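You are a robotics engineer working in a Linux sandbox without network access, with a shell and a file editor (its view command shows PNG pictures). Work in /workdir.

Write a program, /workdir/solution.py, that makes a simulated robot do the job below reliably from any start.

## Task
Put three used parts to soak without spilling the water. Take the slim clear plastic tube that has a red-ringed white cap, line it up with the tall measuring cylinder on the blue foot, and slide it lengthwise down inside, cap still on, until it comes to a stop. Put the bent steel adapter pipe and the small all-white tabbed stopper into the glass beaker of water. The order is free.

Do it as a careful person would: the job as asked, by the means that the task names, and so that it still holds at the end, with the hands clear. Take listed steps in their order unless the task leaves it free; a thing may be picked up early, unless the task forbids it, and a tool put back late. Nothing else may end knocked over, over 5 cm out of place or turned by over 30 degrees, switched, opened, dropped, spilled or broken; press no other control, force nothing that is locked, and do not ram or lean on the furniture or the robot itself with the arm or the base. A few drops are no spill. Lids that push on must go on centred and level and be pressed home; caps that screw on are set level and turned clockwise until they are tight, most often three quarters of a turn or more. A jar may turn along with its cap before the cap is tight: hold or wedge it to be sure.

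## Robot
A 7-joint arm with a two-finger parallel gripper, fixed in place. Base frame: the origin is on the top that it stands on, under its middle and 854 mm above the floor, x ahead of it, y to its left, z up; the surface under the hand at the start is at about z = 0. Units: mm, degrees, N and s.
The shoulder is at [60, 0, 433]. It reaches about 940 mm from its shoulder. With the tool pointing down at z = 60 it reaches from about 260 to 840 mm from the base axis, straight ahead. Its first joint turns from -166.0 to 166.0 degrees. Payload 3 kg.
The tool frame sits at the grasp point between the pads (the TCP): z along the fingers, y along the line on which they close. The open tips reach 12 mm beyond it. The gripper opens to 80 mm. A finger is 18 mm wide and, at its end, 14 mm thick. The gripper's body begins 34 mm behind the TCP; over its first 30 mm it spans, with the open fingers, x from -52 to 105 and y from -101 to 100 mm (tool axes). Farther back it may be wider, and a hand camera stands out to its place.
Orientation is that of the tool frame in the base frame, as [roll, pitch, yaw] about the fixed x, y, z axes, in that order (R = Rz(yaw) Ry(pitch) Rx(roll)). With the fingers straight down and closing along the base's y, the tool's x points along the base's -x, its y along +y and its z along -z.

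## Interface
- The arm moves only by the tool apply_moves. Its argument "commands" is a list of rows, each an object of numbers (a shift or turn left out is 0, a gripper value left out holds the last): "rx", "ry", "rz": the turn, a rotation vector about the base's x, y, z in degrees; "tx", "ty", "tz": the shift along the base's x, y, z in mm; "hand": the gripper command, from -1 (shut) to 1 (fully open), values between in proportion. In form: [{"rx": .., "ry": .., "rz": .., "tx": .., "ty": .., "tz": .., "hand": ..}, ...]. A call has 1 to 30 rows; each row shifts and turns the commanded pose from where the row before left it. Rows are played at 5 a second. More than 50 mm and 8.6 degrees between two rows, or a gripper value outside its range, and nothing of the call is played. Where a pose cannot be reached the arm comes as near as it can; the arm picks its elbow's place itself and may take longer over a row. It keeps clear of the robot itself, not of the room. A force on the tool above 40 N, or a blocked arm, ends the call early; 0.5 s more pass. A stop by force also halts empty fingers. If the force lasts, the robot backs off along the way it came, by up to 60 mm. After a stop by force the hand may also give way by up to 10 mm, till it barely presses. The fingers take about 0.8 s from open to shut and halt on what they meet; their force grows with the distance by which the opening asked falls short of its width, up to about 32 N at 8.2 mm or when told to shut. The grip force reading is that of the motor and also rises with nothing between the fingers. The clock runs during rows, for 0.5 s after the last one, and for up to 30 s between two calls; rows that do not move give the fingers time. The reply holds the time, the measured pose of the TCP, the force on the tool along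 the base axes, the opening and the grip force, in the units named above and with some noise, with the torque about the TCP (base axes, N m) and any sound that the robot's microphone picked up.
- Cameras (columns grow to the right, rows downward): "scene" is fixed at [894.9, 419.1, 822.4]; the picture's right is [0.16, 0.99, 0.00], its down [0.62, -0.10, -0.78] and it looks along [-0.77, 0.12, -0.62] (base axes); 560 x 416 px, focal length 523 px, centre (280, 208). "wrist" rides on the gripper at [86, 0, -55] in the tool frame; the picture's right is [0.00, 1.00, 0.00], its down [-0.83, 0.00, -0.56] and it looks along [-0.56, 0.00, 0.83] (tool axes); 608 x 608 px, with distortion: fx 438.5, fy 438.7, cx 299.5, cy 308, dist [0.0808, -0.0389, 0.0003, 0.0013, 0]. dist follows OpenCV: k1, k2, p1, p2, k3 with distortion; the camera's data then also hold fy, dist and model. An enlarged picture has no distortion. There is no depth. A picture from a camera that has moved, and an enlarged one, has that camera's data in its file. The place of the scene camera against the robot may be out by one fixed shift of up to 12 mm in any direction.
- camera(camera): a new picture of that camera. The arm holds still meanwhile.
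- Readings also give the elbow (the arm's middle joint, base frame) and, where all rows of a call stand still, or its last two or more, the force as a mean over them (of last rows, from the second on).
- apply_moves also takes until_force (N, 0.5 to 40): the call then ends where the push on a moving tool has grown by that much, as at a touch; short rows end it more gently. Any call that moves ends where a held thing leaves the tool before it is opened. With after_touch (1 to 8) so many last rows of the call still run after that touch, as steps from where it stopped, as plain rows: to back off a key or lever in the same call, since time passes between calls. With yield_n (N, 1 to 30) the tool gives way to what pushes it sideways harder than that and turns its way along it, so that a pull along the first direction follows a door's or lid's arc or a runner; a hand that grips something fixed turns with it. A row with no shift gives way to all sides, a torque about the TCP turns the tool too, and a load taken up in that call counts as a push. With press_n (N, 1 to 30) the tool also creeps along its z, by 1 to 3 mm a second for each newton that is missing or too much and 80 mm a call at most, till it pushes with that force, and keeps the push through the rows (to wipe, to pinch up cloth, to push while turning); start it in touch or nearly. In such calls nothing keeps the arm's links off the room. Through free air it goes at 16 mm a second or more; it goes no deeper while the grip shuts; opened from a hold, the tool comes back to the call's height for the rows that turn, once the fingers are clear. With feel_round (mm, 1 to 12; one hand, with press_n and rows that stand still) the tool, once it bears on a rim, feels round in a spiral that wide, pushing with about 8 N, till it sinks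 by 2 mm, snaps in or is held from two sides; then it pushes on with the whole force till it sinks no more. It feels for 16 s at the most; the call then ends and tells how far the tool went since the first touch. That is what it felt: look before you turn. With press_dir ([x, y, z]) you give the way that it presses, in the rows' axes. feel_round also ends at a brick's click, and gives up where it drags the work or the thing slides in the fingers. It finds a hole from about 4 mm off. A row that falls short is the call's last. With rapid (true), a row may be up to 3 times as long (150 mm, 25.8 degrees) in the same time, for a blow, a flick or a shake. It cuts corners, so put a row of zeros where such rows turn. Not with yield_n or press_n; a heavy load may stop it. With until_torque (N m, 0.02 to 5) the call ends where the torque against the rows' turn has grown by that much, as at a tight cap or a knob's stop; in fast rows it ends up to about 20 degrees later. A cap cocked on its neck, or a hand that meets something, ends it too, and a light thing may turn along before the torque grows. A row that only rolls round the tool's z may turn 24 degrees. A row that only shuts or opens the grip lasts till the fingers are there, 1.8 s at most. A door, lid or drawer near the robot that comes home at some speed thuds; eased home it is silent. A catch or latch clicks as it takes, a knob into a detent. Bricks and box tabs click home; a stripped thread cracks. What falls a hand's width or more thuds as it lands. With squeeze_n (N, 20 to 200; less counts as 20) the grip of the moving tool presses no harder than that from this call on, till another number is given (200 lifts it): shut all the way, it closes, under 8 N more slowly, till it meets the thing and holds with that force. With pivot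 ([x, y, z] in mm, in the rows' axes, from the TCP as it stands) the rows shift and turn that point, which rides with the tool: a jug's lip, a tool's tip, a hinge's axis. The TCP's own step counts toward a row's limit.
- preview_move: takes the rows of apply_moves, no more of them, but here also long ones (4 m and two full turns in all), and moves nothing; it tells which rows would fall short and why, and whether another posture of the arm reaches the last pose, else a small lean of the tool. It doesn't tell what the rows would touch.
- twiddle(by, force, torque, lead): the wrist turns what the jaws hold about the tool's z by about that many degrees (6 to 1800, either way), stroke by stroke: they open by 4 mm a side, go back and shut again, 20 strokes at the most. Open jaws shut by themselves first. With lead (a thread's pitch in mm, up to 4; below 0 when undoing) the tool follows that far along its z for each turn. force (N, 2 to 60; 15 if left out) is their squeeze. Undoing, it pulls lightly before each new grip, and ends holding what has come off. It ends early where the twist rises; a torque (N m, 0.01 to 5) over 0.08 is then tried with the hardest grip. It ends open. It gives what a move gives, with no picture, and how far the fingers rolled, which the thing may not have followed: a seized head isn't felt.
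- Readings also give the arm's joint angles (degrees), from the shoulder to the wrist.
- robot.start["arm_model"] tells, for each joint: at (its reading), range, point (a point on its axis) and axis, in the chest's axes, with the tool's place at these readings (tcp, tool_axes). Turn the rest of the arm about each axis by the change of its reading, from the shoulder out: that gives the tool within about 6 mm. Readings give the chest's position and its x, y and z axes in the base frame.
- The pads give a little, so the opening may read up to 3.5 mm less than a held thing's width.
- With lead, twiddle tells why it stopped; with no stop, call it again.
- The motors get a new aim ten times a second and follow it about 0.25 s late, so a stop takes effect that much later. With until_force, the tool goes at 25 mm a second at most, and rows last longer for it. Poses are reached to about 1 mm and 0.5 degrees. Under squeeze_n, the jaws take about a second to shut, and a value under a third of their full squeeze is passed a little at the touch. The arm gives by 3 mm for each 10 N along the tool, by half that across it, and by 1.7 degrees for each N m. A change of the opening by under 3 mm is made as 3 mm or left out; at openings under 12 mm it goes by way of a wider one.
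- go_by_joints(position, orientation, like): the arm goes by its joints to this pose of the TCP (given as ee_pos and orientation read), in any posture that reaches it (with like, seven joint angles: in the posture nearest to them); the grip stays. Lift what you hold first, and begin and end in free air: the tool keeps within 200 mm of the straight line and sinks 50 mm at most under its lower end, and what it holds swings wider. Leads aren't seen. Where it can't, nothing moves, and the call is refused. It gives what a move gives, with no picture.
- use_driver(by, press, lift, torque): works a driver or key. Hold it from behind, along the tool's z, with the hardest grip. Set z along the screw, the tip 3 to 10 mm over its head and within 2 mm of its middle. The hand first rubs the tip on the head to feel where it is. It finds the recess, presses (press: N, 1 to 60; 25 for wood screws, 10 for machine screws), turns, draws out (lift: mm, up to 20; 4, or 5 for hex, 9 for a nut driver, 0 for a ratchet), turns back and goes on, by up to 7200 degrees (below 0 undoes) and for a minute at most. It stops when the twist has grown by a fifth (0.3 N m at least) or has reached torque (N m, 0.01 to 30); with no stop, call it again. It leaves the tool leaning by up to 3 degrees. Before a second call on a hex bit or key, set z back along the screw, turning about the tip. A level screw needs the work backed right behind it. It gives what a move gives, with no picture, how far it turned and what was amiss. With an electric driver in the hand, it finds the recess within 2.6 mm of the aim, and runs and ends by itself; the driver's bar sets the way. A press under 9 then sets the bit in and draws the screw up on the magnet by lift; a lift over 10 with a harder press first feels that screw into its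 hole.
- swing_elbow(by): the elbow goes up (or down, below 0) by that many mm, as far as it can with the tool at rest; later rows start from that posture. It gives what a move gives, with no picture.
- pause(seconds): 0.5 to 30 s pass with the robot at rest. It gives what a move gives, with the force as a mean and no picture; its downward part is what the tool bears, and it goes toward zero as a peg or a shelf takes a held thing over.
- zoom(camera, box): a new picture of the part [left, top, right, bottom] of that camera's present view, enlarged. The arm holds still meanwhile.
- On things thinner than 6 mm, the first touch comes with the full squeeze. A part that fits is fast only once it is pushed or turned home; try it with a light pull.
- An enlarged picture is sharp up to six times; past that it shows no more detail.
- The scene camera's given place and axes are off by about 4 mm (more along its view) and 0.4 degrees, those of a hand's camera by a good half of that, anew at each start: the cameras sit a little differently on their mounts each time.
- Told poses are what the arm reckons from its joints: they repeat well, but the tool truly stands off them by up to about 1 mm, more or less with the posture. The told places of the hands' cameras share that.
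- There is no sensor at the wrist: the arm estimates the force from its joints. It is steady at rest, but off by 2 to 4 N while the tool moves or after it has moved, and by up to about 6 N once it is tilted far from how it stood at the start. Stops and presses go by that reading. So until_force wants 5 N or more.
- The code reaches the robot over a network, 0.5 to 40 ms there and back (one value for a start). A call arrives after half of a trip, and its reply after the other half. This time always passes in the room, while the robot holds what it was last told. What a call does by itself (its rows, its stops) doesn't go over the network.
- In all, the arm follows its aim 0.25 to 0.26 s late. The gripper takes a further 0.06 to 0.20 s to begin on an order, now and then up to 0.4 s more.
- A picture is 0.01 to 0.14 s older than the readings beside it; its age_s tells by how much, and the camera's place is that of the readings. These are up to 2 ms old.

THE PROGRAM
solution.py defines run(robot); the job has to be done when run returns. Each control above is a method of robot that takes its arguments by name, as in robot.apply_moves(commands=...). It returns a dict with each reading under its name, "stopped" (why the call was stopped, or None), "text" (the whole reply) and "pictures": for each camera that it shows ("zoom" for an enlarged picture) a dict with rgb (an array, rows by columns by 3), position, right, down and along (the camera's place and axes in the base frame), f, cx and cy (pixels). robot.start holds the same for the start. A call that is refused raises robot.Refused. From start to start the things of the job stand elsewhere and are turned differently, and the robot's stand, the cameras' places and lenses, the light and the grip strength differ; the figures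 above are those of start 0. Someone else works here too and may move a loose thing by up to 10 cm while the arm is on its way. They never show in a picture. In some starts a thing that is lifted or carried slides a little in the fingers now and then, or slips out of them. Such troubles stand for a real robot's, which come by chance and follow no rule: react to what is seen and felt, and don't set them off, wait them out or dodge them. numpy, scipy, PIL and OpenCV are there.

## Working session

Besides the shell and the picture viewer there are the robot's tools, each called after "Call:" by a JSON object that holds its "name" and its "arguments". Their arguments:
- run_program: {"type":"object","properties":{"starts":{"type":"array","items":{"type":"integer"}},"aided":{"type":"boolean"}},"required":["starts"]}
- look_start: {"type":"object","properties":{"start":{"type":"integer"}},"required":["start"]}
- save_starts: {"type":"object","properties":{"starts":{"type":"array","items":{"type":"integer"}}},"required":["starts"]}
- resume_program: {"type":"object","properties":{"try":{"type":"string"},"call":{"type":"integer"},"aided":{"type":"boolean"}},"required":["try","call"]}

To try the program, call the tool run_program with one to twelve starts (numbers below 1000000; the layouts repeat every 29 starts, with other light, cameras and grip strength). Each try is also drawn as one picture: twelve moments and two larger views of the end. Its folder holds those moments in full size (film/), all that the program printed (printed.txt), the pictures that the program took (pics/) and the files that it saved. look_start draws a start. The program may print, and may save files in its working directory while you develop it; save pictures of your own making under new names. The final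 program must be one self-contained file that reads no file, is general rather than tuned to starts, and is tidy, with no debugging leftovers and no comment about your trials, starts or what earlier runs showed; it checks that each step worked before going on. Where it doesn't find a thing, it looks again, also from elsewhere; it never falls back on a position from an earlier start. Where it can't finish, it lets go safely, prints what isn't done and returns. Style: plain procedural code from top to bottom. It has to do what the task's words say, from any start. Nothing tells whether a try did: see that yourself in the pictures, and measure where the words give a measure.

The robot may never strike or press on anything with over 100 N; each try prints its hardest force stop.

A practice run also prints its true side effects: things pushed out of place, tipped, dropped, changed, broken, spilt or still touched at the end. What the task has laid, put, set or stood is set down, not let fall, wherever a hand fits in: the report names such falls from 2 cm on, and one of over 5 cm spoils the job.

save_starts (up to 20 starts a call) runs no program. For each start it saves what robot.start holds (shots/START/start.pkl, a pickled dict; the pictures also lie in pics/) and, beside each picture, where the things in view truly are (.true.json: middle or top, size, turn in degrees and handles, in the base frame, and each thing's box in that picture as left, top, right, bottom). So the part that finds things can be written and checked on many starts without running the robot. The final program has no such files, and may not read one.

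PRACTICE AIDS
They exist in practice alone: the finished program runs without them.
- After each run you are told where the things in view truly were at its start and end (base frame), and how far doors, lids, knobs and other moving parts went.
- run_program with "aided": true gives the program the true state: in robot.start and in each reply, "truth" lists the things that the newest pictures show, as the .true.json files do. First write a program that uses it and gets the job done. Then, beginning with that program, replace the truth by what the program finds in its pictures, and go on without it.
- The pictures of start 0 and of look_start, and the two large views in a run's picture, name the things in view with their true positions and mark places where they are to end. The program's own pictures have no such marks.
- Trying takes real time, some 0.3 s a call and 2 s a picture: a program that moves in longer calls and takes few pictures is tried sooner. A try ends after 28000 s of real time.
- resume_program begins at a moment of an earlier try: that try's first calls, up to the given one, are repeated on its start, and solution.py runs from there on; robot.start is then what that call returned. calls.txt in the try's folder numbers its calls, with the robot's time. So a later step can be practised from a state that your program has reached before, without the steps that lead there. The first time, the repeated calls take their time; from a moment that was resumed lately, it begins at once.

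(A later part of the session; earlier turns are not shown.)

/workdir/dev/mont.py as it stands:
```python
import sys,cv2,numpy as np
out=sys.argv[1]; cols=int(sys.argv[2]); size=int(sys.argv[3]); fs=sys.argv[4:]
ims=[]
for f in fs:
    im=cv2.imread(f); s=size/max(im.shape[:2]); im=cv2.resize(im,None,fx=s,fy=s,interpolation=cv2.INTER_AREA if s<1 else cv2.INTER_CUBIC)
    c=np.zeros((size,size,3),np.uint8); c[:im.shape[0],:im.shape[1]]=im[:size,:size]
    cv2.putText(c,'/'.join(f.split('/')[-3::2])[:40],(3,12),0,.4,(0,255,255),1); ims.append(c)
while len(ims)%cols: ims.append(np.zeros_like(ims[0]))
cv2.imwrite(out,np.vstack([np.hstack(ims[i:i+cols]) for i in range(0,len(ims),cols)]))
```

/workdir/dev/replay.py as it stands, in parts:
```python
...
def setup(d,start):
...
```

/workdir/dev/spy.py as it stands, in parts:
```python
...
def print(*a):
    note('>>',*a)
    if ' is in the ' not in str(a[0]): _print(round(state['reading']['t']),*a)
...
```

View /tmp/b.png

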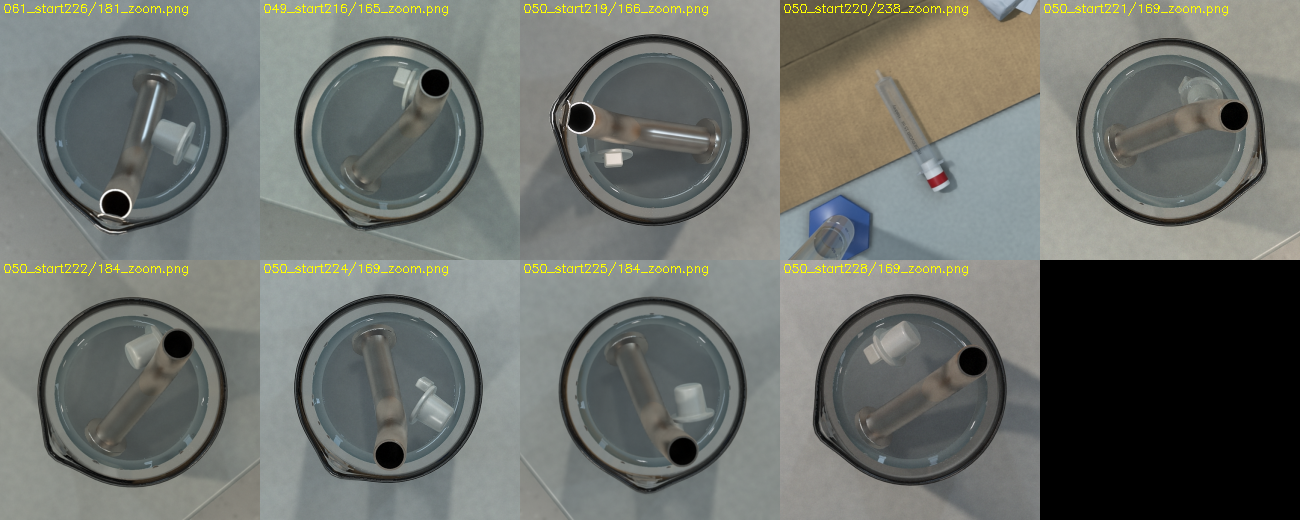

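Call:
{"name": "run_program", "arguments": {"starts": [229,230,231,232,233,234,235,236,237,238,239,240]}}

```text
start 229: the program ran to its end; ended at 309 s after 224 calls; force stops 0; side effects: none; picture: runs/062_start229/film.png
truly, at the start (base frame, mm): plastic reservoir tube middle [331.0, 461.0, 9.0], turned -135.0 degrees; measuring cylinder middle [397.0, 738.0, 121.0], turned -82.0 degrees; white tabbed stopper middle [217.0, 523.0, 6.0], turned -85.0 degrees; lab beaker middle [66.0, 441.0, 44.0], turned -31.0 degrees; bent steel adapter middle [33.0, 324.0, 5.0], turned -135.0 degrees
truly, at the end (base frame, mm): plastic reservoir tube middle [396.0, 739.0, 196.0], turned -120.0 degrees; measuring cylinder middle [397.0, 738.0, 121.0], turned -82.0 degrees; lab beaker middle [66.0, 441.0, 44.0], turned -31.0 degrees; bent steel adapter middle [68.0, 444.0, 42.0], turned -4.0 degrees; red-ringed cap middle [396.0, 739.0, 255.0], turned -120.0 degrees
truly, parts that move: front carton flap turns from 0 (shut) to 180 (open) degrees: 104 at the start, 104 to 104 on the way, 104 at the end; back carton flap turns from 0 (shut) to 180 (open) degrees: 104 at the start, 104 to 104 on the way, 104 at the end; valve knob turns from 0 (shut) to 180 (open) degrees: -0 at the start, -0 to -0 on the way, -0 at the end
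the stopper is in the beaker
moving the adapter to where it can be taken properly
the adapter is in the beaker
the tube has slid by 45 mm in the fingers
the tube has slid by 6 mm in the fingers
the tube is in the cylinder

start 230: the program ran to its end; ended at 262 s after 201 calls; force stops 0; side effects: none; picture: runs/062_start230/film.png
truly, at the start (base frame, mm): plastic reservoir tube middle [402.0, 461.0, 9.0], turned -135.0 degrees; measuring cylinder middle [430.0, 766.0, 121.0], turned -131.0 degrees; white tabbed stopper middle [22.0, 488.0, 6.0], turned 98.0 degrees; lab beaker middle [287.0, 652.0, 44.0], turned -40.0 degrees; bent steel adapter middle [104.0, 324.0, 5.0], turned -135.0 degrees; front carton flap middle [627.0, 420.0, 314.0], turned to 104.0 degrees (shut 0.0, open 180.0); back carton flap middle [674.0, 373.0, 314.0], turned to 104.0 degrees (shut 0.0, open 180.0)
truly, at the end (base frame, mm): plastic reservoir tube middle [430.0, 766.0, 196.0], turned -135.0 degrees; measuring cylinder middle [430.0, 766.0, 121.0], turned -131.0 degrees; white tabbed stopper middle [297.0, 667.0, 33.0], turned 60.0 degrees; lab beaker middle [287.0, 652.0, 44.0], turned -40.0 degrees; bent steel adapter middle [287.0, 652.0, 42.0], turned -180.0 degrees; red-ringed cap middle [430.0, 766.0, 255.0], turned -135.0 degrees; front carton flap middle [627.0, 420.0, 314.0], turned to 104.0 degrees (shut 0.0, open 180.0)
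truly, parts that move: front carton flap turns from 0 (shut) to 180 (open) degrees: 104 at the start, 104 to 104 on the way, 104 at the end; back carton flap turns from 0 (shut) to 180 (open) degrees: 104 at the start, 104 to 104 on the way, 104 at the end; valve knob turns from 0 (shut) to 180 (open) degrees: -0 at the start, -0 to -0 on the way, -0 at the end
the stopper is in the beaker
the adapter is in the beaker
the tube is in the cylinder

start 231: the program ran to its end; ended at 456 s after 324 calls; force stops 0; side effects: none; picture: runs/062_start231/film.png
truly, at the start (base frame, mm): plastic reservoir tube middle [366.0, 497.0, 9.0], turned -135.0 degrees; measuring cylinder middle [251.0, 788.0, 121.0], turned -81.0 degrees; white tabbed stopper middle [8.0, 518.0, 6.0], turned 88.0 degrees; lab beaker middle [143.0, 557.0, 44.0], turned -31.0 degrees; bent steel adapter middle [68.0, 359.0, 5.0], turned -135.0 degrees; front carton flap middle [591.0, 455.0, 314.0], turned to 104.0 degrees (shut 0.0, open 180.0); back carton flap middle [639.0, 408.0, 314.0], turned to 104.0 degrees (shut 0.0, open 180.0)
truly, at the end (base frame, mm): plastic reservoir tube middle [366.0, 497.0, 9.0], turned -135.0 degrees; measuring cylinder middle [251.0, 788.0, 121.0], turned -81.0 degrees; lab beaker middle [143.0, 557.0, 44.0], turned -31.0 degrees; bent steel adapter middle [144.0, 556.0, 42.0], turned 149.0 degrees
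truly, parts that move: front carton flap turns from 0 (shut) to 180 (open) degrees: 104 at the start, 104 to 104 on the way, 104 at the end; back carton flap turns from 0 (shut) to 180 (open) degrees: 104 at the start, 104 to 104 on the way, 104 at the end; valve knob turns from 0 (shut) to 180 (open) degrees: -0 at the start, -0 to -0 on the way, -0 at the end
the stopper is in the beaker
the adapter is in the beaker
there is no room to take the tube
there is no room to take the tube
there is no room to take the tube
moving the tube to where it can be taken properly
the tube is not seen where it was; looking again
there is no room to take the tube
there is no room to take the tube
there is no room to take the tube
there is no room to take the tube
there is no room to take the tube
there is no room to take the tube
not done: the tube is not in the cylinder

start 232: the program ran to its end; ended at 257 s after 202 calls; force stops 0; side effects: none; picture: runs/062_start232/film.png
truly, at the start (base frame, mm): plastic reservoir tube middle [366.0, 497.0, 9.0], turned -135.0 degrees; measuring cylinder middle [296.0, 803.0, 121.0], turned 74.0 degrees; white tabbed stopper middle [6.0, 603.0, 6.0], turned 8.0 degrees; lab beaker middle [233.0, 591.0, 44.0], turned 155.0 degrees; bent steel adapter middle [68.0, 359.0, 5.0], turned -135.0 degrees; back carton flap middle [639.0, 408.0, 314.0], turned to 104.0 degrees (shut 0.0, open 180.0); front carton flap middle [592.0, 455.0, 314.0], turned to 104.0 degrees (shut 0.0, open 180.0); tall carton middle [615.0, 431.0, 150.0], turned -135.0 degrees; black flask cap middle [449.0, 221.0, 36.0], turned -126.0 degrees
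truly, at the end (base frame, mm): plastic reservoir tube middle [295.0, 802.0, 196.0], turned -120.0 degrees; measuring cylinder middle [296.0, 803.0, 121.0], turned 74.0 degrees; lab beaker middle [233.0, 591.0, 44.0], turned 155.0 degrees; bent steel adapter middle [232.0, 593.0, 41.0], turned 146.0 degrees; red-ringed cap middle [295.0, 802.0, 255.0], turned -120.0 degrees
truly, parts that move: back carton flap turns from 0 (shut) to 180 (open) degrees: 104 at the start, 104 to 104 on the way, 104 at the end; front carton flap turns from 0 (shut) to 180 (open) degrees: 104 at the start, 104 to 104 on the way, 104 at the end; valve knob turns from 0 (shut) to 180 (open) degrees: -0 at the start, -0 to -0 on the way, -0 at the end
the stopper is in the beaker
the adapter is in the beaker
the tube is in the cylinder

start 233: the program ran to its end; ended at 263 s after 203 calls; force stops 0; side effects: none; picture: runs/062_start233/film.png
truly, at the start (base frame, mm): plastic reservoir tube middle [331.0, 461.0, 9.0], turned -135.0 degrees; measuring cylinder middle [293.0, 780.0, 121.0], turned -40.0 degrees; white tabbed stopper middle [191.0, 443.0, 6.0], turned 18.0 degrees; lab beaker middle [156.0, 706.0, 44.0], turned 73.0 degrees; bent steel adapter middle [33.0, 324.0, 5.0], turned -135.0 degrees; front carton flap middle [556.0, 420.0, 314.0], turned to 104.0 degrees (shut 0.0, open 180.0); back carton flap middle [603.0, 372.0, 314.0], turned to 104.0 degrees (shut 0.0, open 180.0); tall carton middle [580.0, 396.0, 150.0], turned -135.0 degrees
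truly, at the end (base frame, mm): plastic reservoir tube middle [294.0, 778.0, 196.0], turned -105.0 degrees; measuring cylinder middle [293.0, 780.0, 121.0], turned -40.0 degrees; white tabbed stopper middle [139.0, 721.0, 33.0], turned 9.0 degrees; lab beaker middle [156.0, 706.0, 44.0], turned 73.0 degrees; bent steel adapter middle [159.0, 708.0, 42.0], turned -61.0 degrees; red-ringed cap middle [294.0, 778.0, 255.0], turned -105.0 degrees
truly, parts that move: front carton flap turns from 0 (shut) to 180 (open) degrees: 104 at the start, 104 to 104 on the way, 104 at the end; back carton flap turns from 0 (shut) to 180 (open) degrees: 104 at the start, 104 to 104 on the way, 104 at the end; valve knob turns from 0 (shut) to 180 (open) degrees: -0 at the start, -0 to -0 on the way, -0 at the end
the stopper is in the beaker
the adapter has slid by 13 mm in the fingers
the adapter is in the beaker
the tube is in the cylinder

start 234: the program ran to its end; ended at 257 s after 201 calls; force stops 0; side effects: none; picture: runs/062_start234/film.png
truly, at the start (base frame, mm): plastic reservoir tube middle [331.0, 532.0, 9.0], turned -135.0 degrees; measuring cylinder middle [370.0, 688.0, 121.0], turned -56.0 degrees; white tabbed stopper middle [208.0, 721.0, 6.0], turned -150.0 degrees; lab beaker middle [27.0, 678.0, 44.0], turned 113.0 degrees; bent steel adapter middle [33.0, 394.0, 5.0], turned -135.0 degrees; back carton flap middle [603.0, 443.0, 314.0], turned to 104.0 degrees (shut 0.0, open 180.0); front carton flap middle [556.0, 490.0, 314.0], turned to 104.0 degrees (shut 0.0, open 180.0); tall carton middle [580.0, 467.0, 150.0], turned -135.0 degrees; black flask cap middle [413.0, 256.0, 36.0], turned -126.0 degrees
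truly, at the end (base frame, mm): plastic reservoir tube middle [370.0, 687.0, 196.0], turned -135.0 degrees; measuring cylinder middle [370.0, 688.0, 121.0], turned -56.0 degrees; lab beaker middle [27.0, 678.0, 44.0], turned 113.0 degrees; bent steel adapter middle [27.0, 681.0, 42.0], turned -27.0 degrees; red-ringed cap middle [370.0, 687.0, 255.0], turned -134.0 degrees; front carton flap middle [556.0, 490.0, 314.0], turned to 104.0 degrees (shut 0.0, open 180.0); back carton flap middle [603.0, 443.0, 314.0], turned to 104.0 degrees (shut 0.0, open 180.0); tall carton middle [580.0, 467.0, 150.0], turned -135.0 degrees
truly, parts that move: back carton flap turns from 0 (shut) to 180 (open) degrees: 104 at the start, 104 to 104 on the way, 104 at the end; front carton flap turns from 0 (shut) to 180 (open) degrees: 104 at the start, 104 to 104 on the way, 104 at the end; valve knob turns from 0 (shut) to 180 (open) degrees: -0 at the start, -0 to -0 on the way, -0 at the end
the stopper is in the beaker
the adapter is in the beaker
the tube is in the cylinder

start 235: the program ran to its end; ended at 286 s after 215 calls; force stops 0; side effects: none; picture: runs/062_start235/film.png
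truly, at the start (base frame, mm): plastic reservoir tube middle [366.0, 497.0, 9.0], turned -135.0 degrees; measuring cylinder middle [279.0, 838.0, 121.0], turned 180.0 degrees; white tabbed stopper middle [257.0, 458.0, 6.0], turned 32.0 degrees; lab beaker middle [228.0, 707.0, 44.0], turned 42.0 degrees; bent steel adapter middle [68.0, 359.0, 5.0], turned -135.0 degrees
truly, at the end (base frame, mm): plastic reservoir tube middle [279.0, 838.0, 196.0], turned -120.0 degrees; measuring cylinder middle [279.0, 838.0, 121.0], turned 180.0 degrees; white tabbed stopper middle [210.0, 715.0, 33.0], turned -23.0 degrees; lab beaker middle [228.0, 707.0, 44.0], turned 42.0 degrees; bent steel adapter middle [230.0, 708.0, 42.0], turned -88.0 degrees; red-ringed cap middle [279.0, 838.0, 255.0], turned -120.0 degrees
truly, parts that move: front carton flap turns from 0 (shut) to 180 (open) degrees: 104 at the start, 104 to 104 on the way, 104 at the end; back carton flap turns from 0 (shut) to 180 (open) degrees: 104 at the start, 104 to 104 on the way, 104 at the end; valve knob turns from 0 (shut) to 180 (open) degrees: -0 at the start, -0 to -0 on the way, -0 at the end
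the stopper is in the beaker
the adapter is in the beaker
the tube is in the cylinder

start 236: the program ran to its end; ended at 261 s after 204 calls; force stops 0; side effects: none; picture: runs/062_start236/film.png
truly, at the start (base frame, mm): plastic reservoir tube middle [560.0, 92.0, 9.0], turned 180.0 degrees; measuring cylinder middle [663.0, 220.0, 121.0], turned 67.0 degrees; white tabbed stopper middle [368.0, 341.0, 6.0], turned 21.0 degrees; lab beaker middle [263.0, 400.0, 44.0], turned 32.0 degrees; bent steel adapter middle [252.0, 205.0, 5.0], turned 180.0 degrees; front carton flap middle [690.0, -97.0, 314.0], turned to 104.0 degrees (shut 0.0, open 180.0); back carton flap middle [690.0, -164.0, 314.0], turned to 104.0 degrees (shut 0.0, open 180.0)
truly, at the end (base frame, mm): plastic reservoir tube middle [663.0, 219.0, 196.0], turned -180.0 degrees; measuring cylinder middle [663.0, 220.0, 121.0], turned 67.0 degrees; lab beaker middle [263.0, 400.0, 44.0], turned 32.0 degrees; bent steel adapter middle [263.0, 402.0, 41.0], turned 41.0 degrees; red-ringed cap middle [663.0, 219.0, 255.0], turned -180.0 degrees
truly, parts that move: front carton flap turns from 0 (shut) to 180 (open) degrees: 104 at the start, 104 to 104 on the way, 104 at the end; back carton flap turns from 0 (shut) to 180 (open) degrees: 104 at the start, 104 to 104 on the way, 104 at the end; valve knob turns from 0 (shut) to 180 (open) degrees: -0 at the start, -0 to -0 on the way, -0 at the end
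the stopper is in the beaker
the adapter is in the beaker
the tube is in the cylinder

start 237: the program ran to its end; ended at 309 s after 228 calls; force stops 0; side effects: none; picture: runs/062_start237/film.png
truly, at the start (base frame, mm): plastic reservoir tube middle [560.0, 142.0, 9.0], turned 180.0 degrees; measuring cylinder middle [466.0, 214.0, 121.0], turned -95.0 degrees; white tabbed stopper middle [651.0, 455.0, 6.0], turned 73.0 degrees; lab beaker middle [275.0, 414.0, 44.0], turned 23.0 degrees; bent steel adapter middle [252.0, 255.0, 5.0], turned 180.0 degrees
truly, at the end (base frame, mm): plastic reservoir tube middle [464.0, 215.0, 196.0], turned -90.0 degrees; measuring cylinder middle [466.0, 214.0, 121.0], turned -95.0 degrees; lab beaker middle [275.0, 414.0, 44.0], turned 23.0 degrees; bent steel adapter middle [277.0, 413.0, 41.0], turned 23.0 degrees; red-ringed cap middle [464.0, 215.0, 255.0], turned -90.0 degrees; front carton flap middle [690.0, -47.0, 314.0], turned to 104.0 degrees (shut 0.0, open 180.0); back carton flap middle [690.0, -114.0, 314.0], turned to 104.0 degrees (shut 0.0, open 180.0); small zip bag middle [399.0, 59.0, 6.0]; tall carton middle [690.0, -80.0, 150.0], turned 180.0 degrees
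truly, parts that move: front carton flap turns from 0 (shut) to 180 (open) degrees: 104 at the start, 104 to 104 on the way, 104 at the end; back carton flap turns from 0 (shut) to 180 (open) degrees: 104 at the start, 104 to 104 on the way, 104 at the end; valve knob turns from 0 (shut) to 180 (open) degrees: -0 at the start, -0 to -0 on the way, -0 at the end
the stopper is in the beaker
the adapter has slid by 14 mm in the fingers
the adapter is in the beaker
moving the tube to where it can be taken properly
the tube is in the cylinder

start 238: the program ran to its end; ended at 473 s after 334 calls; force stops 0; side effects: none; picture: runs/062_start238/film.png
truly, at the start (base frame, mm): plastic reservoir tube middle [366.0, 497.0, 9.0], turned -135.0 degrees; measuring cylinder middle [252.0, 596.0, 121.0], turned 42.0 degrees; white tabbed stopper middle [345.0, 791.0, 6.0], turned 64.0 degrees; lab beaker middle [113.0, 511.0, 44.0], turned 164.0 degrees; bent steel adapter middle [68.0, 359.0, 5.0], turned -135.0 degrees; front carton flap middle [592.0, 455.0, 314.0], turned to 104.0 degrees (shut 0.0, open 180.0)
truly, at the end (base frame, mm): plastic reservoir tube middle [296.0, 575.0, 196.0], turned -135.0 degrees; measuring cylinder middle [295.0, 575.0, 121.0], turned 46.0 degrees; white tabbed stopper middle [91.0, 518.0, 31.0], turned 75.0 degrees; lab beaker middle [113.0, 511.0, 44.0], turned 163.0 degrees; bent steel adapter middle [112.0, 511.0, 42.0], turned -45.0 degrees; red-ringed cap middle [296.0, 575.0, 255.0], turned -135.0 degrees; front carton flap middle [592.0, 455.0, 314.0], turned to 104.0 degrees (shut 0.0, open 180.0); back carton flap middle [639.0, 408.0, 314.0], turned to 104.0 degrees (shut 0.0, open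 180.0)
truly, parts that move: front carton flap turns from 0 (shut) to 180 (open) degrees: 104 at the start, 104 to 104 on the way, 104 at the end; back carton flap turns from 0 (shut) to 180 (open) degrees: 104 at the start, 104 to 104 on the way, 104 at the end; valve knob turns from 0 (shut) to 180 (open) degrees: -0 at the start, -0 to -0 on the way, -0 at the end
standing the cylinder aside to get at the stopper
found the cylinder at another place
the stopper is in the beaker
moving the adapter to where it can be taken properly
the adapter is in the beaker
moving the tube to where it can be taken properly
the tube is in the cylinder

start 239: the program ran to its end; ended at 272 s after 200 calls; force stops 0; side effects: none; picture: runs/062_start239/film.png
truly, at the start (base frame, mm): plastic reservoir tube middle [331.0, 532.0, 9.0], turned -135.0 degrees; measuring cylinder middle [176.0, 605.0, 121.0], turned 56.0 degrees; white tabbed stopper middle [377.0, 655.0, 6.0], turned -166.0 degrees; lab beaker middle [36.0, 693.0, 44.0], turned 39.0 degrees; bent steel adapter middle [33.0, 394.0, 5.0], turned -135.0 degrees; front carton flap middle [556.0, 490.0, 314.0], turned to 104.0 degrees (shut 0.0, open 180.0); back carton flap middle [603.0, 443.0, 314.0], turned to 104.0 degrees (shut 0.0, open 180.0)
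truly, at the end (base frame, mm): plastic reservoir tube middle [176.0, 606.0, 196.0], turned -105.0 degrees; measuring cylinder middle [176.0, 605.0, 121.0], turned 56.0 degrees; white tabbed stopper middle [22.0, 681.0, 33.0], turned 116.0 degrees; lab beaker middle [36.0, 693.0, 44.0], turned 39.0 degrees; bent steel adapter middle [35.0, 698.0, 42.0], turned -146.0 degrees; red-ringed cap middle [176.0, 606.0, 255.0], turned -105.0 degrees; front carton flap middle [556.0, 490.0, 314.0], turned to 104.0 degrees (shut 0.0, open 180.0)
truly, parts that move: front carton flap turns from 0 (shut) to 180 (open) degrees: 104 at the start, 104 to 104 on the way, 104 at the end; back carton flap turns from 0 (shut) to 180 (open) degrees: 104 at the start, 104 to 104 on the way, 104 at the end; valve knob turns from 0 (shut) to 180 (open) degrees: -0 at the start, -0 to -0 on the way, -0 at the end
the stopper is in the beaker
the adapter is in the beaker
the tube is in the cylinder

start 240: the program ran to its end; ended at 314 s after 230 calls; force stops 0; side effects: none; picture: runs/062_start240/film.png
truly, at the start (base frame, mm): plastic reservoir tube middle [610.0, 92.0, 9.0], turned 180.0 degrees; measuring cylinder middle [496.0, 279.0, 121.0], turned -40.0 degrees; white tabbed stopper middle [416.0, 357.0, 6.0], turned -73.0 degrees; lab beaker middle [333.0, 416.0, 44.0], turned 72.0 degrees; bent steel adapter middle [302.0, 205.0, 5.0], turned 180.0 degrees; front carton flap middle [740.0, -97.0, 314.0], turned to 104.0 degrees (shut 0.0, open 180.0); back carton flap middle [740.0, -164.0, 314.0], turned to 104.0 degrees (shut 0.0, open 180.0)
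truly, at the end (base frame, mm): plastic reservoir tube middle [498.0, 279.0, 196.0], turned -75.0 degrees; measuring cylinder middle [496.0, 279.0, 121.0], turned -40.0 degrees; white tabbed stopper middle [339.0, 404.0, 33.0], turned 179.0 degrees; lab beaker middle [333.0, 416.0, 44.0], turned 72.0 degrees; bent steel adapter middle [334.0, 416.0, 42.0], turned 4.0 degrees; red-ringed cap middle [498.0, 279.0, 255.0], turned -75.0 degrees
truly, parts that move: front carton flap turns from 0 (shut) to 180 (open) degrees: 104 at the start, 104 to 104 on the way, 104 at the end; back carton flap turns from 0 (shut) to 180 (open) degrees: 104 at the start, 104 to 104 on the way, 104 at the end; valve knob turns from 0 (shut) to 180 (open) degrees: -0 at the start, -0 to -0 on the way, -0 at the end
the stopper is in the beaker
the adapter is in the beaker
moving the tube to where it can be taken properly
the tube is in the cylinder
```

```bash
cd /workdir && cat src/d_find.py && cat dev/replay.py
```

```text
# ---------------------------------------------------------------- the lie of the land

def tall_points(first, second):
    """Points that stand well above the bench, from two pictures that were taken side by side."""
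    eye, other_eye = camera_pose(first)[0], camera_pose(second)[0]
    axes, base, cell = frame(UP, other_eye - eye), np.linalg.norm(other_eye - eye), 1.5
    left, seen = flatten(first, at_height(eye, 0), axes, 750, cell)
    right, also_seen = flatten(second, at_height(eye, 0), axes, 750, cell)
    left, right = (cv2.cvtColor(rgb, cv2.COLOR_RGB2GRAY) for rgb in (left, right))
    matcher = cv2.StereoSGBM_create(-16, 96, 7, 400, 1600, 1, 0, 15, 100, 1)
    shift = matcher.compute(left.astype(np.uint8), right.astype(np.uint8)) / 16
    rows, columns = np.indices(shift.shape)
    also_seen = also_seen[rows, np.clip(columns - shift.astype(int), 0, len(shift) - 1)]
    edge = np.abs(cv2.Sobel(np.log(cv2.GaussianBlur(left, (0, 0), 1) + 10), -1, 1, 0)) > 0.3
    good = edge & (shift > 0) & (cv2.erode((seen & also_seen).astype(np.uint8), np.ones((11, 11))) > 0)
    u, v = grid(750, cell)
    ground = at_height(eye, 0) + np.column_stack([u[good], v[good]]) @ axes[:, :2].T
    points = eye + (ground - eye) * (base / (base + cell * shift[good]))[:, None]
    return points[points[:, 2] > 150]


def posts_under(points):
    """Columns of balls that stand for whatever is tall, apart from the vessels."""
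    for vessel in RIMS:
        points = points[np.linalg.norm((points - state["things"][vessel]["at"])[:, :2], axis=1) > 60]
    cells = np.round(points[:, :2] / 25)
    groups = [points[(cells == cell).all(1)] for cell in np.unique(cells, axis=0)]
    tops = np.array([(*group[:, :2].mean(0), np.percentile(group[:, 2], 80)) for group in groups if len(group) > 15])
    posts = []
    for top in tops:
        height = tops[np.linalg.norm((tops - top)[:, :2], axis=1) < 80, 2].max()
        posts += [(top[0], top[1], z, 18) for z in np.arange(height - 8, 40, -35)]
    return np.array(posts).reshape(-1, 4)


def chart(pairs):
    """Note from pairs of pictures where the things are, what stands tall and where there is bare bench."""
    pictures = [picture for pair in pairs for picture in pair]
    marks = calibrate(pictures)
    state["things"] = {name: sightings(name, pictures, *WORKSPACE)[0] for name in NAMES}
    state["posts"] = posts_under(np.vstack([tall_points(*pair) for pair in pairs]))

    marks = marks[np.abs(marks[:, 2]) < 30]
    marks = marks[cKDTree(marks).query_ball_point(marks, 40, return_length=True) > 5]
    places = [thing["at"] for name, thing in state["things"].items() if thing["score"] > ROUGH[name]]
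    under_robot = [SHOULDER + 100 * heading(side) for side in (0, 120, 240)]
    state["outline"] = ConvexHull(np.vstack([marks, *places, *under_robot])[:, :2]).equations

    centre, reach = WORKSPACE
    busy = fuse(pictures, centre, np.eye(3), reach, 2.0)["busy"] > 0.2
    litter = centre[:2] + np.dstack(grid(reach, 2.0))[busy]
    known = np.vstack([balls_of(name, thing) for name, thing in state["things"].items()])
    state["litter"] = cKDTree(litter[cKDTree(known[:, :2]).query(litter)[0] > 20])


def survey():
    """Look over the bench, with a small step aside at each stop so that heights can be told."""
    pairs = []
    for picture in sweep(*SWEEPS[0]):
        p, R = tool_pose()
        slide_to((p + 50 * unit(np.multiply(picture["right"], (1, 1, 0))), R), 25)
        if np.linalg.norm(tool_pose()[0] - p) > 40:
            pairs.append((picture, take_picture()))
    if not pairs:
        raise Setback("there is no way to look over the bench")
    chart(pairs)
    for name in RIMS:
        if state["things"][name]["score"] < ROUGH[name]:
            locate(name)


def off_bench(point):
    """How far a point lies outside the part of the bench that is known to be there."""
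    return max(0.0, (state["outline"] @ (point[0], point[1], 1)).max())


def litter_round(name, thing):
    """The largest share of the ground round any bit of a thing that was not bare in the survey."""
    return state["litter"].query_ball_point(balls_of(name, thing)[:, :2], 35, return_length=True).max() / 960


# ---------------------------------------------------------------- finding things

def sightings(name, pictures, centre, reach, count=1):
    """The likeliest places of a thing, best first. The cylinder is told by its rim or by its foot."""
    found = candidates(name, pictures, centre, reach, 2.0, count=count)
    if name == "cylinder":
        found += [dict(foot, at=at_height(foot["at"], LEVELS[name]))
                  for foot in candidates("foot", pictures, centre, reach, 2.0, count=count)]
    return sorted(found, key=lambda thing: -thing["score"])


def new_places(name, pictures, centre, reach):
    """Where a thing that has gone astray may be. What was there all along counts for little."""
    found = sightings(name, pictures, centre, reach, 12)
    others = np.vstack([balls_of(other, thing) for other, thing in state["things"].items() if other != name])
    for thing in found:
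        free = (np.linalg.norm(others[:, :2] - thing["at"][:2], axis=1) - others[:, 3]).min() > 3
        thing["score"] *= free / (1 + (litter_round(name, thing) / 0.15) ** 2)
    return sorted((thing for thing in found if thing["score"] > ROUGH[name] / 3), key=lambda thing: -thing["score"])[:3]


def close_look(name, guess):
    """Go to a guess and measure the thing if it is there. Give the picture, and if so its enlargement."""
    picture = go_and_look(middle_of(name, guess), (280, 450) if state["held"] and name == "beaker" else (450,))
    if picture:
        rough = sightings(name, [picture], guess["at"], 30)[0]
        zoomed = enlarge(picture, middle_of(name, rough), 1.15 * SPANS[name])
        found = refine(name, zoomed, rough)
        if found["score"] > SURE[name]:
            state["things"][name] = found
            return picture, zoomed
    return picture, None


def places_to_try(name, picture):
    """Yield places for a missing thing: first near where it was, then from all over the bench."""
    last = state["things"][name]["at"]
    if picture:
        yield from new_places(name, [picture], last, 240)
    picture = go_and_look(last, (560,))
    if picture:
        yield from new_places(name, [picture], last, 240)
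    for stops in SWEEPS:
        print(f"searching the bench for the {name}")
        pictures = list(sweep(*stops))
        if pictures:
            yield from new_places(name, pictures, *WORKSPACE)


def locate(name):
    """Measure a thing from close by, wherever it is now. Give the picture and its enlargement."""
    picture, zoomed = close_look(name, state["things"][name])
    if zoomed:
        return picture, zoomed
    for guess in places_to_try(name, picture):
        picture, zoomed = close_look(name, guess)
        if zoomed:
            print(f"found the {name} at another place")
            return picture, zoomed
    raise Lost(f"the {name} is nowhere to be seen")


def check_vessels(picture):
    """Measure anew any vessel that a picture shows away from its place."""
    for name in RIMS:
        seen = sightings(name, [picture], state["things"][name]["at"], 130)[0]
        if seen["score"] > ROUGH[name] and apart(name, seen, state["things"][name]) > 18:
            close_look(name, seen)


def confirm(name, picture):
    """With the hand just over a thing: is it still where it was measured? The hand may shade or hide it,
    so it also counts as there if a new look has borne out a place that was doubted before."""
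    thing, least = state["things"][name], SURE[name] / 3
    if name == "beaker":                            # only a share of its rim is in view
        _, shown = flatten(picture, thing["at"], np.eye(3), 36, 1.0)
        least = 0.3 * shown[np.abs(np.hypot(*grid(36, 1.0)) - RIMS[name]) < 1].mean() ** 2 - 0.02
    seen = refine(name, picture, thing)
    if seen["score"] > least and np.linalg.norm(seen["at"] - thing["at"]) < {"beaker": 15, "tube": 13}.get(name, 7):
        return True
    doubted = state["doubted"].pop(name, None)
    if doubted and doubted is not thing and apart(name, doubted, thing) < 5:
        return True
    state["doubted"][name] = thing
    return False


def share_inside(name, zoomed):
    """The share of its vessel's mouth that has the look of a part: red, white or the warm hue of steel."""
    height, reach = (8, 14) if name == "tube" else (-35, 26)
    rgb, _ = flatten(zoomed, state["things"][VESSELS[name]]["at"] + height * UP, np.eye(3), reach, 0.25)
    mouth = np.hypot(*grid(reach, 0.25)) < reach
    if name == "tube":
        return cues(rgb, 0.25)["red"][mouth].mean()
    log = np.log(cv2.GaussianBlur(rgb, (0, 0), 2) + 10)[mouth]
    red, _, blue = (log - np.median(log, axis=0)).T
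    return np.mean(blue > 0.2 if name == "stopper" else (red - blue > 0.12) & (blue < 0.1))


def arrived(name):
    """Look into a part's vessel: is the part there?"""
    return share_inside(name, locate(VESSELS[name])[1]) > SHOWS[name]


import sys,re; sys.path.insert(0,'/workdir/dev')
from data import *
def setup(d,start):
    G=source('a_head.py','b_arm.py','c_cam.py','d_cal.py','d_match.py','d_find.py','d_held.py','e_job.py'); st=G['state']
    s=pickle.load(open(f'/workdir/shots/{start}/start.pkl','rb')); st['reading']=s; G['learn_arm'](s); G['learn_camera'](s)
    fs=sorted(glob.glob(d+'/pics/*wrist.png'))[1:11]; P=[]
    for f in fs:
        p=load_pic(f); R=G['camera_axes'](p)@st['camera'][1].T; p['tool']=(p['position']-R@st['camera'][0],R); p['width']=80; P.append(p)
    G['chart'](list(zip(P[::2],P[1::2])))
    G['first_in_reach']=lambda plans: next(iter(plans),None)
    return G,P
def goto(G,plan):
    tr,al=G['follow']([plan['route']]); q=tr[0,-1]; p,R=plan['route'][-1]
    G['state']['reading']=dict(G['state']['reading'],**{'joint angles':list(q),'ee_pos':list(p),'orientation':Rotation.from_matrix(R).as_euler('xyz',degrees=True)})
```

View /workdir/runs/062_start231/film.png

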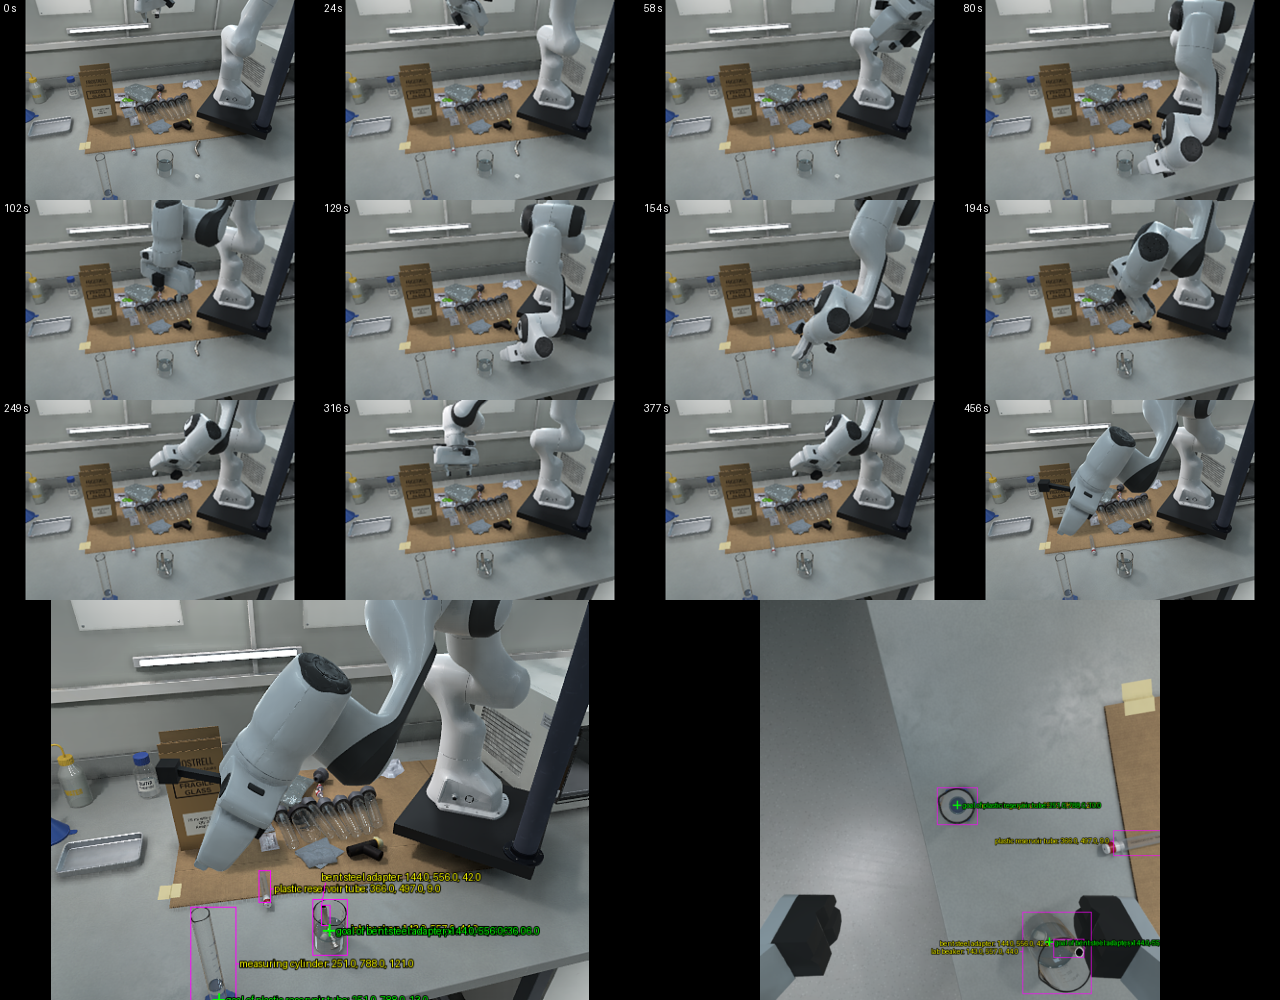

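```bash
cd /workdir && ls runs/062_start231/pics | grep zoom.png | tr '\n' ' '; python3 dev/mont.py /tmp/b.png 4 330 $(ls runs/062_start231/pics/*zoom.png | sed -n '7,14p'); cat src/d_match.py; cat dev/data.py
```

```text
055_zoom.png 081_zoom.png 105_zoom.png 114_zoom.png 140_zoom.png 156_zoom.png 179_zoom.png 187_zoom.png 196_zoom.png 205_zoom.png 214_zoom.png 223_zoom.png 232_zoom.png 240_zoom.png 262_zoom.png 272_zoom.png 284_zoom.png 293_zoom.png 301_zoom.png 310_zoom.png 318_zoom.png 327_zoom.png 335_zoom.png 344_zoom.png 352_zoom.png 361_zoom.png # ---------------------------------------------------------------- patterns in pictures

def grid(reach, cell):
    steps = np.arange(-int(reach / cell), int(reach / cell) + 1) * cell
    return np.meshgrid(steps, steps)


def flatten(picture, origin, axes, reach, cell):
    """The picture laid out on the plane through origin with these x and y axes, and where it has any."""
    u, v = grid(reach, cell)
    pixels = project(picture, origin + u[..., None] * axes[:, 0] + v[..., None] * axes[:, 1]).astype(np.float32)
    blur = 0.4 * cell * picture["f"] / np.linalg.norm(origin - picture["position"])
    rgb = cv2.GaussianBlur(picture["rgb"].astype(np.float32), (0, 0), max(blur, 0.3))
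    seen = cv2.remap(open_view(picture), pixels, None, cv2.INTER_NEAREST) > 0
    return cv2.remap(rgb, pixels, None, cv2.INTER_LINEAR, borderMode=cv2.BORDER_REPLICATE), seen


def ramp(values, low, high):
    return np.clip((values - low) / (high - low), 0, 1)


def cues(rgb, cell):
    """Layers from 0 to 1 that hardly depend on the light. "faint" and "bold" are complex: an edge
    of that strength with its direction, as a doubled angle."""
    log = np.log(cv2.GaussianBlur(rgb, (0, 0), 0.7) + 10)
    slope = (cv2.Sobel(log, -1, 1, 0) + 1j * cv2.Sobel(log, -1, 0, 1)) / 8
    slant, steep = (slope ** 2).mean(2), (np.abs(slope) ** 2).mean(2)
    pale = log.min(2)
    ground = cv2.erode(pale, np.ones((2 * int(11 / cell) + 1,) * 2, np.uint8))
    for _ in range(int(40 / cell)):                 # it grows back into all but small pale spots
        ground = np.minimum(cv2.dilate(ground, None), pale)
    thin = np.ones((2 * int(2 / cell) + 3,) * 2, np.uint8)
    red, green, blue = log.transpose(2, 0, 1)
    return {"faint": slant / (steep + 0.018 ** 2), "bold": slant / (steep + 0.07 ** 2),
            "busy": steep / (steep + 0.07 ** 2), "white": ramp(pale - ground, 0.03, 0.16),
            "line": ramp(cv2.morphologyEx(green, cv2.MORPH_BLACKHAT, thin), 0.05, 0.6),
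            "red": ramp(red - 2 * green + blue, 0.2, 0.7), "blue": ramp(blue - red, 0.25, 0.55)}


def pattern(name, u, v, cell):
    """What a thing looks like from above. Each test is (cue, region, direction across its edges,
    the mean that fails it, the mean that is usual)."""
    radius, outward, side = np.hypot(u, v), np.arctan2(v, u), np.abs(v)
    if name in RIMS:
        off = radius - RIMS[name]
        return [("line", np.abs(off) < max(0.8, 0.6 * cell), 0, 0.05, 0.7),
                ("faint", np.abs(off) < 1 + cell, outward, 0, 0.8), ("line", np.abs(off - 5.5) < 1.5, 0, 1, 0)]
    if name == "foot":
        return [("blue", np.abs(radius - 22) < 6, 0, 0, 0.8), ("blue", np.abs(radius - 44) < 6, 0, 0.6, 0)]
    if name == "stopper":
        return [("white", radius < 9.5, 0, 0.1, 0.85), ("white", np.abs(radius - 18) < 3.5, 0, 0.35, 0),
                ("faint", np.abs(radius - 9.5) < 1 + cell, outward, -0.6, 0.7),
                ("busy", np.abs(radius - 27) < 7, 0, 0.5, 0), ("red", radius < 24, 0, 0.03, 0)]
    if name == "tube":
        barrel = (u > 18) & (u < 100)
        return [("red", (np.abs(u) < 5) & (side < 8.5), 0, 0.1, 0.9),
                ("red", (np.abs(np.abs(u) - 15) < 7) & (side < 9), 0, 0.3, 0),
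                ("white", (np.abs(u - 11) < 5) & (side < 7), 0, -0.5, 0.8),
                ("faint", barrel & (np.abs(side - BARREL) < 0.4 + 0.6 * cell), np.pi / 2, -0.05, 0.6),
                ("busy", (u < 60) & (u > -25) & (np.abs(side - 26) < 6), 0, 0.7, 0)]
    corner = ARC * np.tan(np.pi / 8)                # the adapter: two straight legs joined by an arc
    swept = np.clip(np.arctan2(corner - u, ARC - v), 0, np.pi / 4)
    du, dv = u - corner, v - ARC
    aside = np.abs(du * np.sin(swept) + dv * np.cos(swept) + ARC)
    along = corner + np.abs(du * np.cos(swept) - dv * np.sin(swept))
    across, flanged = np.pi / 2 - swept, swept > np.pi / 8
    pipe = (along < LEG - 3) & (aside < PIPE + 0.5)
    brim = (np.abs(along - LEG + 2) < 2.5) & (aside > PIPE + 1.5) & (aside < 11)
    return [("bold", pipe & flanged, across, 0.05, 0.65), ("bold", pipe & ~flanged, across, 0.05, 0.65),
            ("busy", brim & flanged, 0, -1, 0.7), ("busy", brim & ~flanged, 0, 2.5, 0),
            ("busy", (np.abs(along - LEG - 5 - 3 * cell) < 5) & (aside < 7), 0, 1, 0),
            ("busy", (along < LEG - 6) & (np.abs(aside - 13 - 4 * cell) < 6), 0, 0.6, 0)]


def fuse(pictures, origin, axes, reach, cell):
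    """The cues on a plane, as a mean over the pictures that show each place."""
    total, count = {}, 0
    for picture in pictures:
        rgb, seen = flatten(picture, origin, axes, reach, cell)
        count = count + seen
        for cue, layer in cues(rgb, cell).items():
            total[cue] = total.get(cue, 0) + layer * seen
    return {cue: layer / np.maximum(count, 1) for cue, layer in total.items()}


def match(name, layers, cell, turns):
    """For each cell: how well the thing fits with its reference point there, and at which of the turns."""
    u, v = grid(SPANS[name], cell)
    rows, columns = layers["busy"].shape
    edge = len(u) // 2
    size = [fft.next_fast_len(n + edge) for n in (rows, columns)]
    spectra = {cue: fft.fft2(layers[cue].astype(np.complex64), size) for cue, *_ in pattern(name, u, v, cell)}
    scores = np.ones((len(turns), rows, columns), np.float32)
    for score, (angle, mirror) in zip(scores, turns):
        c, s, _ = heading(angle)
        for cue, region, across, bad, usual in pattern(name, c * u + s * v, mirror * (c * v - s * u), cell):
            kernel = region / max(region.sum(), 1)
            if np.iscomplexobj(layers[cue]):
                kernel = kernel * np.exp(-2j * (np.radians(angle) + mirror * across))
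            mean = fft.ifft2(spectra[cue] * fft.fft2(kernel[::-1, ::-1].astype(np.complex64), size))
            score *= np.maximum((mean.real[edge:edge + rows, edge:edge + columns] - bad) / (usual - bad), 0)
    return scores.max(0), scores.argmax(0)


def candidates(name, pictures, centre, reach, cell, turns=None, count=1):
    """The places within reach of a centre where a thing fits best, as things with a "score"."""
    turns = turns or TURNS.get(name, [(0, 1)])
    origin, wide = at_height(centre, LEVELS[name]), reach + SPANS[name]
    scores, which = match(name, fuse(pictures, origin, np.eye(3), wide, cell), cell, turns)
    u, v = grid(wide, cell)
    scores[(np.hypot(u, v) > reach) | ((origin[0] + u < 165) & (origin[1] + v < 230))] = -1      # or under the robot
    found = []
    for _ in range(count):
        best = np.unravel_index(scores.argmax(), scores.shape)
        angle, mirror = turns[which[best]]
        found.append({"at": origin + (u[best], v[best], 0), "axes": frame(mirror * UP, heading(angle)),
                      "score": float(scores[best])})
        scores[np.hypot(u - u[best], v - v[best]) < 45] = -1
    return found


def refine(name, picture, rough):
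    """The best fit in a close picture near a rough one."""
    if name not in TURNS:
        return candidates(name, [picture], rough["at"], 14, 0.3)[0]
    better = candidates(name, [picture], rough["at"], 16, 1.0)[0]
    angle = np.degrees(np.arctan2(better["axes"][1, 0], better["axes"][0, 0]))
    turns = [(angle + change, better["axes"][2, 2]) for change in np.arange(-5, 5.1, 1)]
    return candidates(name, [picture], better["at"], 5, 0.5, turns)[0]


import sys,glob,json,pickle,time,os,numpy as np,cv2
from scipy.spatial.transform import Rotation
np.set_printoptions(precision=2,suppress=True,linewidth=200)
def source(*parts):
    G={}; exec(''.join(open('/workdir/src/'+f).read()+'\n' for f in parts),G); return G
def load_pic(f):
    p=json.load(open(f.replace('.png','.json')))
    for k in('position','right','down','along'): p[k]=np.array(p[k],float)
    p['rgb']=cv2.imread(f)[:,:,::-1].copy(); p['file']=f
    if 'dist' in p:
        K=np.array([[p['f'],0,p['cx']],[0,p.get('fy',p['f']),p['cy']],[0,0,1]]); K2=K.copy(); K2[1,1]=p['f']
        p['rgb']=cv2.remap(p['rgb'],*cv2.initUndistortRectifyMap(K,np.array(p['dist'],float),None,K2,p['rgb'].shape[1::-1],cv2.CV_32FC1),cv2.INTER_CUBIC,borderMode=cv2.BORDER_REPLICATE)
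    return p
def load_run(d):
    log=pickle.load(open(d+'/log.pkl','rb'))
    fs=sorted(f for f in glob.glob(d+'/pics/*.png') if not os.path.basename(f).startswith('000') and 'scene' not in f)
    assert len(fs)==len(log),(d,len(fs),len(log))
    out=[]
    for f,l in zip(fs,log):
        p=load_pic(f); p.update(tag=l['tag'],kind=l['kind'],truth=l['truth'],reading=l['reading'],held=l['held'],width=l['reading']['width']); p['tool']=(np.array(l['reading']['ee_pos']),Rotation.from_euler('xyz',l['reading']['orientation'],degrees=True).as_matrix()); out.append(p)
    return out
def runs(pat='0[01]*'):
    return [d for d in sorted(glob.glob('/workdir/runs/'+pat)) if os.path.exists(d+'/log.pkl') and int(os.path.basename(d)[:3])>=9]
def true_thing(G,truth,n):
    t=truth.get(n)
    if not t: return None
    c=np.array(t['centre']); A=G['turn'](G['UP'],t['yaw']-180); UP=G['UP']
    if n in G['RIMS'] or n=='stopper': return {'at':G['at_height'](c,G['LEVELS'][n]),'axes':np.eye(3)}
    if n=='tube': return {'at':c+A@[0,65,0],'axes':G['frame'](UP,A@[0,-1.,0])}
    return {'at':G['at_height'](c+A@[17.4,-3.5,0],3),'axes':G['frame'](UP,A@[0,1.,0])}
def err(G,name,th,tr):
    a=lambda t:np.degrees(np.arctan2(t['axes'][1,0],t['axes'][0,0]))
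    d=(th['at']-tr['at'])[:2]
    return f"{th['score']:.2f}[{d[0]:.1f},{d[1]:.1f}"+(f",{(a(th)-a(tr)+180)%360-180:.0f}d{'' if th['axes'][2,2]*tr['axes'][2,2]>0 else 'M'}" if name in('tube','adapter') else '')+']'
def pmap(f,items):
    import multiprocessing as mp
    cv2.setNumThreads(1)
    with mp.Pool(2) as p:
        for r in p.imap(f,items):
            if r: print(r,flush=True)
```

View /tmp/b.png

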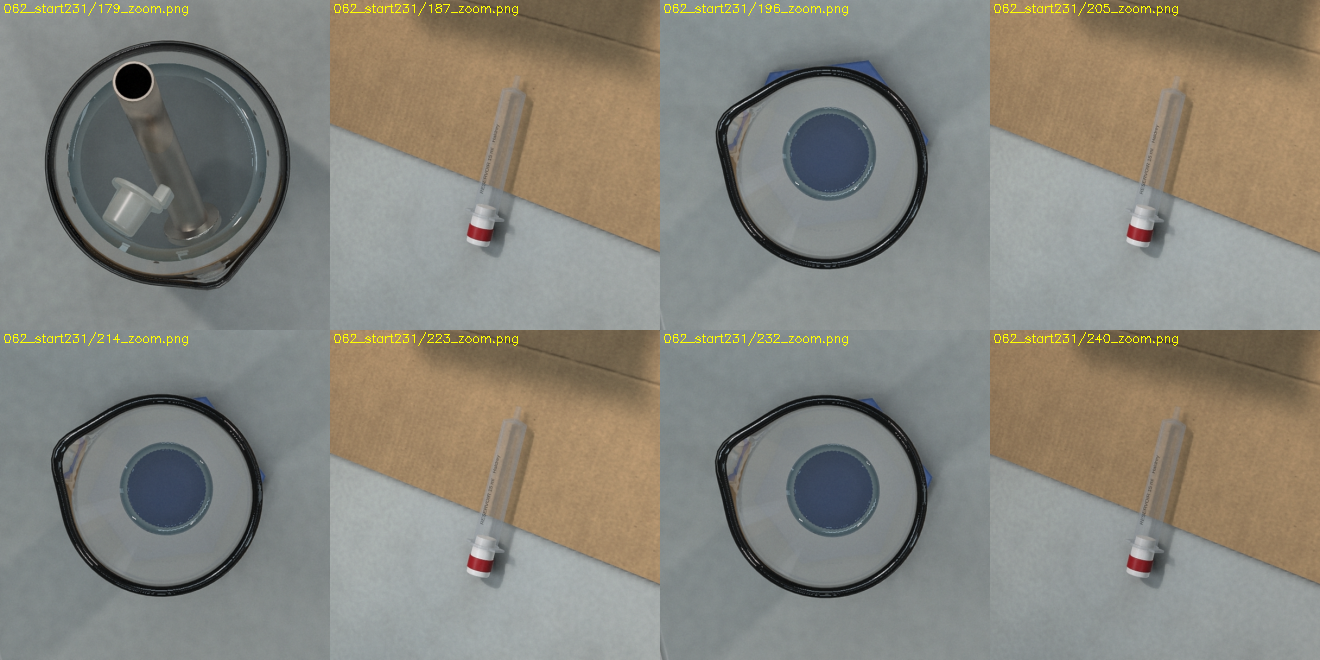

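Call:
{"name": "save_starts", "arguments": {"starts": [231,238]}}

```text
shots/231: start.pkl, pics/000_scene.true.json, pics/000_wrist.true.json
shots/238: start.pkl, pics/000_scene.true.json, pics/000_wrist.true.json
```

```bash
cd /workdir && cat > /tmp/r.py <<'EOF'
import sys; sys.path.insert(0,'/workdir/dev')
from replay import *
G,P=setup('/workdir/runs/062_start231',231); st=G['state']
print({k:(v['at'].round(),round(v['score'],2)) for k,v in st['things'].items()})
po=st['posts']; u={}
for p in po: u[(round(p[0]),round(p[1]))]=max(u.get((round(p[0]),round(p[1])),0),round(p[2]))
print(u)
for i,pair in enumerate(zip(P[::2],P[1::2])):
    pts=G['tall_points'](*pair)
    cells=np.round(pts[:,:2]/25)
    print(i,len(pts),[(tuple((c*25).astype(int)),int((cells==c).all(1).sum()),int(np.median(pts[(cells==c).all(1),2]))) for c in np.unique(cells,axis=0) if (cells==c).all(1).sum()>10 and c[0]*25<540])
EOF
python3 /tmp/r.py 2>&1 | sed 's/np.int64//g'
```

```text
{'cylinder': (array([254., 790., 245.]), 0.85), 'beaker': (array([146., 556.,  90.]), 0.44), 'stopper': (array([ 10., 518.,   8.]), 1.16), 'adapter': (array([ 82., 368.,   3.]), 0.42), 'tube': (array([322., 544.,   9.]), 0.31)}
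{(316, 503): 444, (536, 402): 329, (557, 383): 329, (546, 398): 329, (554, 421): 329, (583, 357): 329, (572, 371): 329, (569, 432): 329, (575, 441): 329, (594, -215): 321, (607, -204): 323, (592, 357): 329, (600, 372): 329, (599, 396): 329, (598, 454): 329, (610, 467): 329, (629, -215): 323, (627, -198): 323, (630, -180): 323, (617, 385): 329, (625, 399): 329, (619, 476): 329, (646, -195): 323, (647, -174): 323, (656, -156): 323, (641, 406): 329, (652, 425): 329, (657, 490): 328, (671, -173): 323, (672, -147): 323, (681, -132): 323, (668, 432): 329, (677, 451): 328, (674, 475): 328, (697, -149): 323, (696, -121): 323, (706, -105): 323, (719, -95): 322, (732, -81): 322, (744, -68): 320, (754, -56): 320, (768, -43): 320, (779, -28): 320, (793, -16): 319, (805, -6): 319, (816, 6): 287, (828, 19): 287}
0 3871 []
1 2111 []
2 1828 [(((325), (500)), 66, 451), (((525), (400)), 39, 332)]
3 19 [(((250), (775)), 15, 250)]
4 4 []
```

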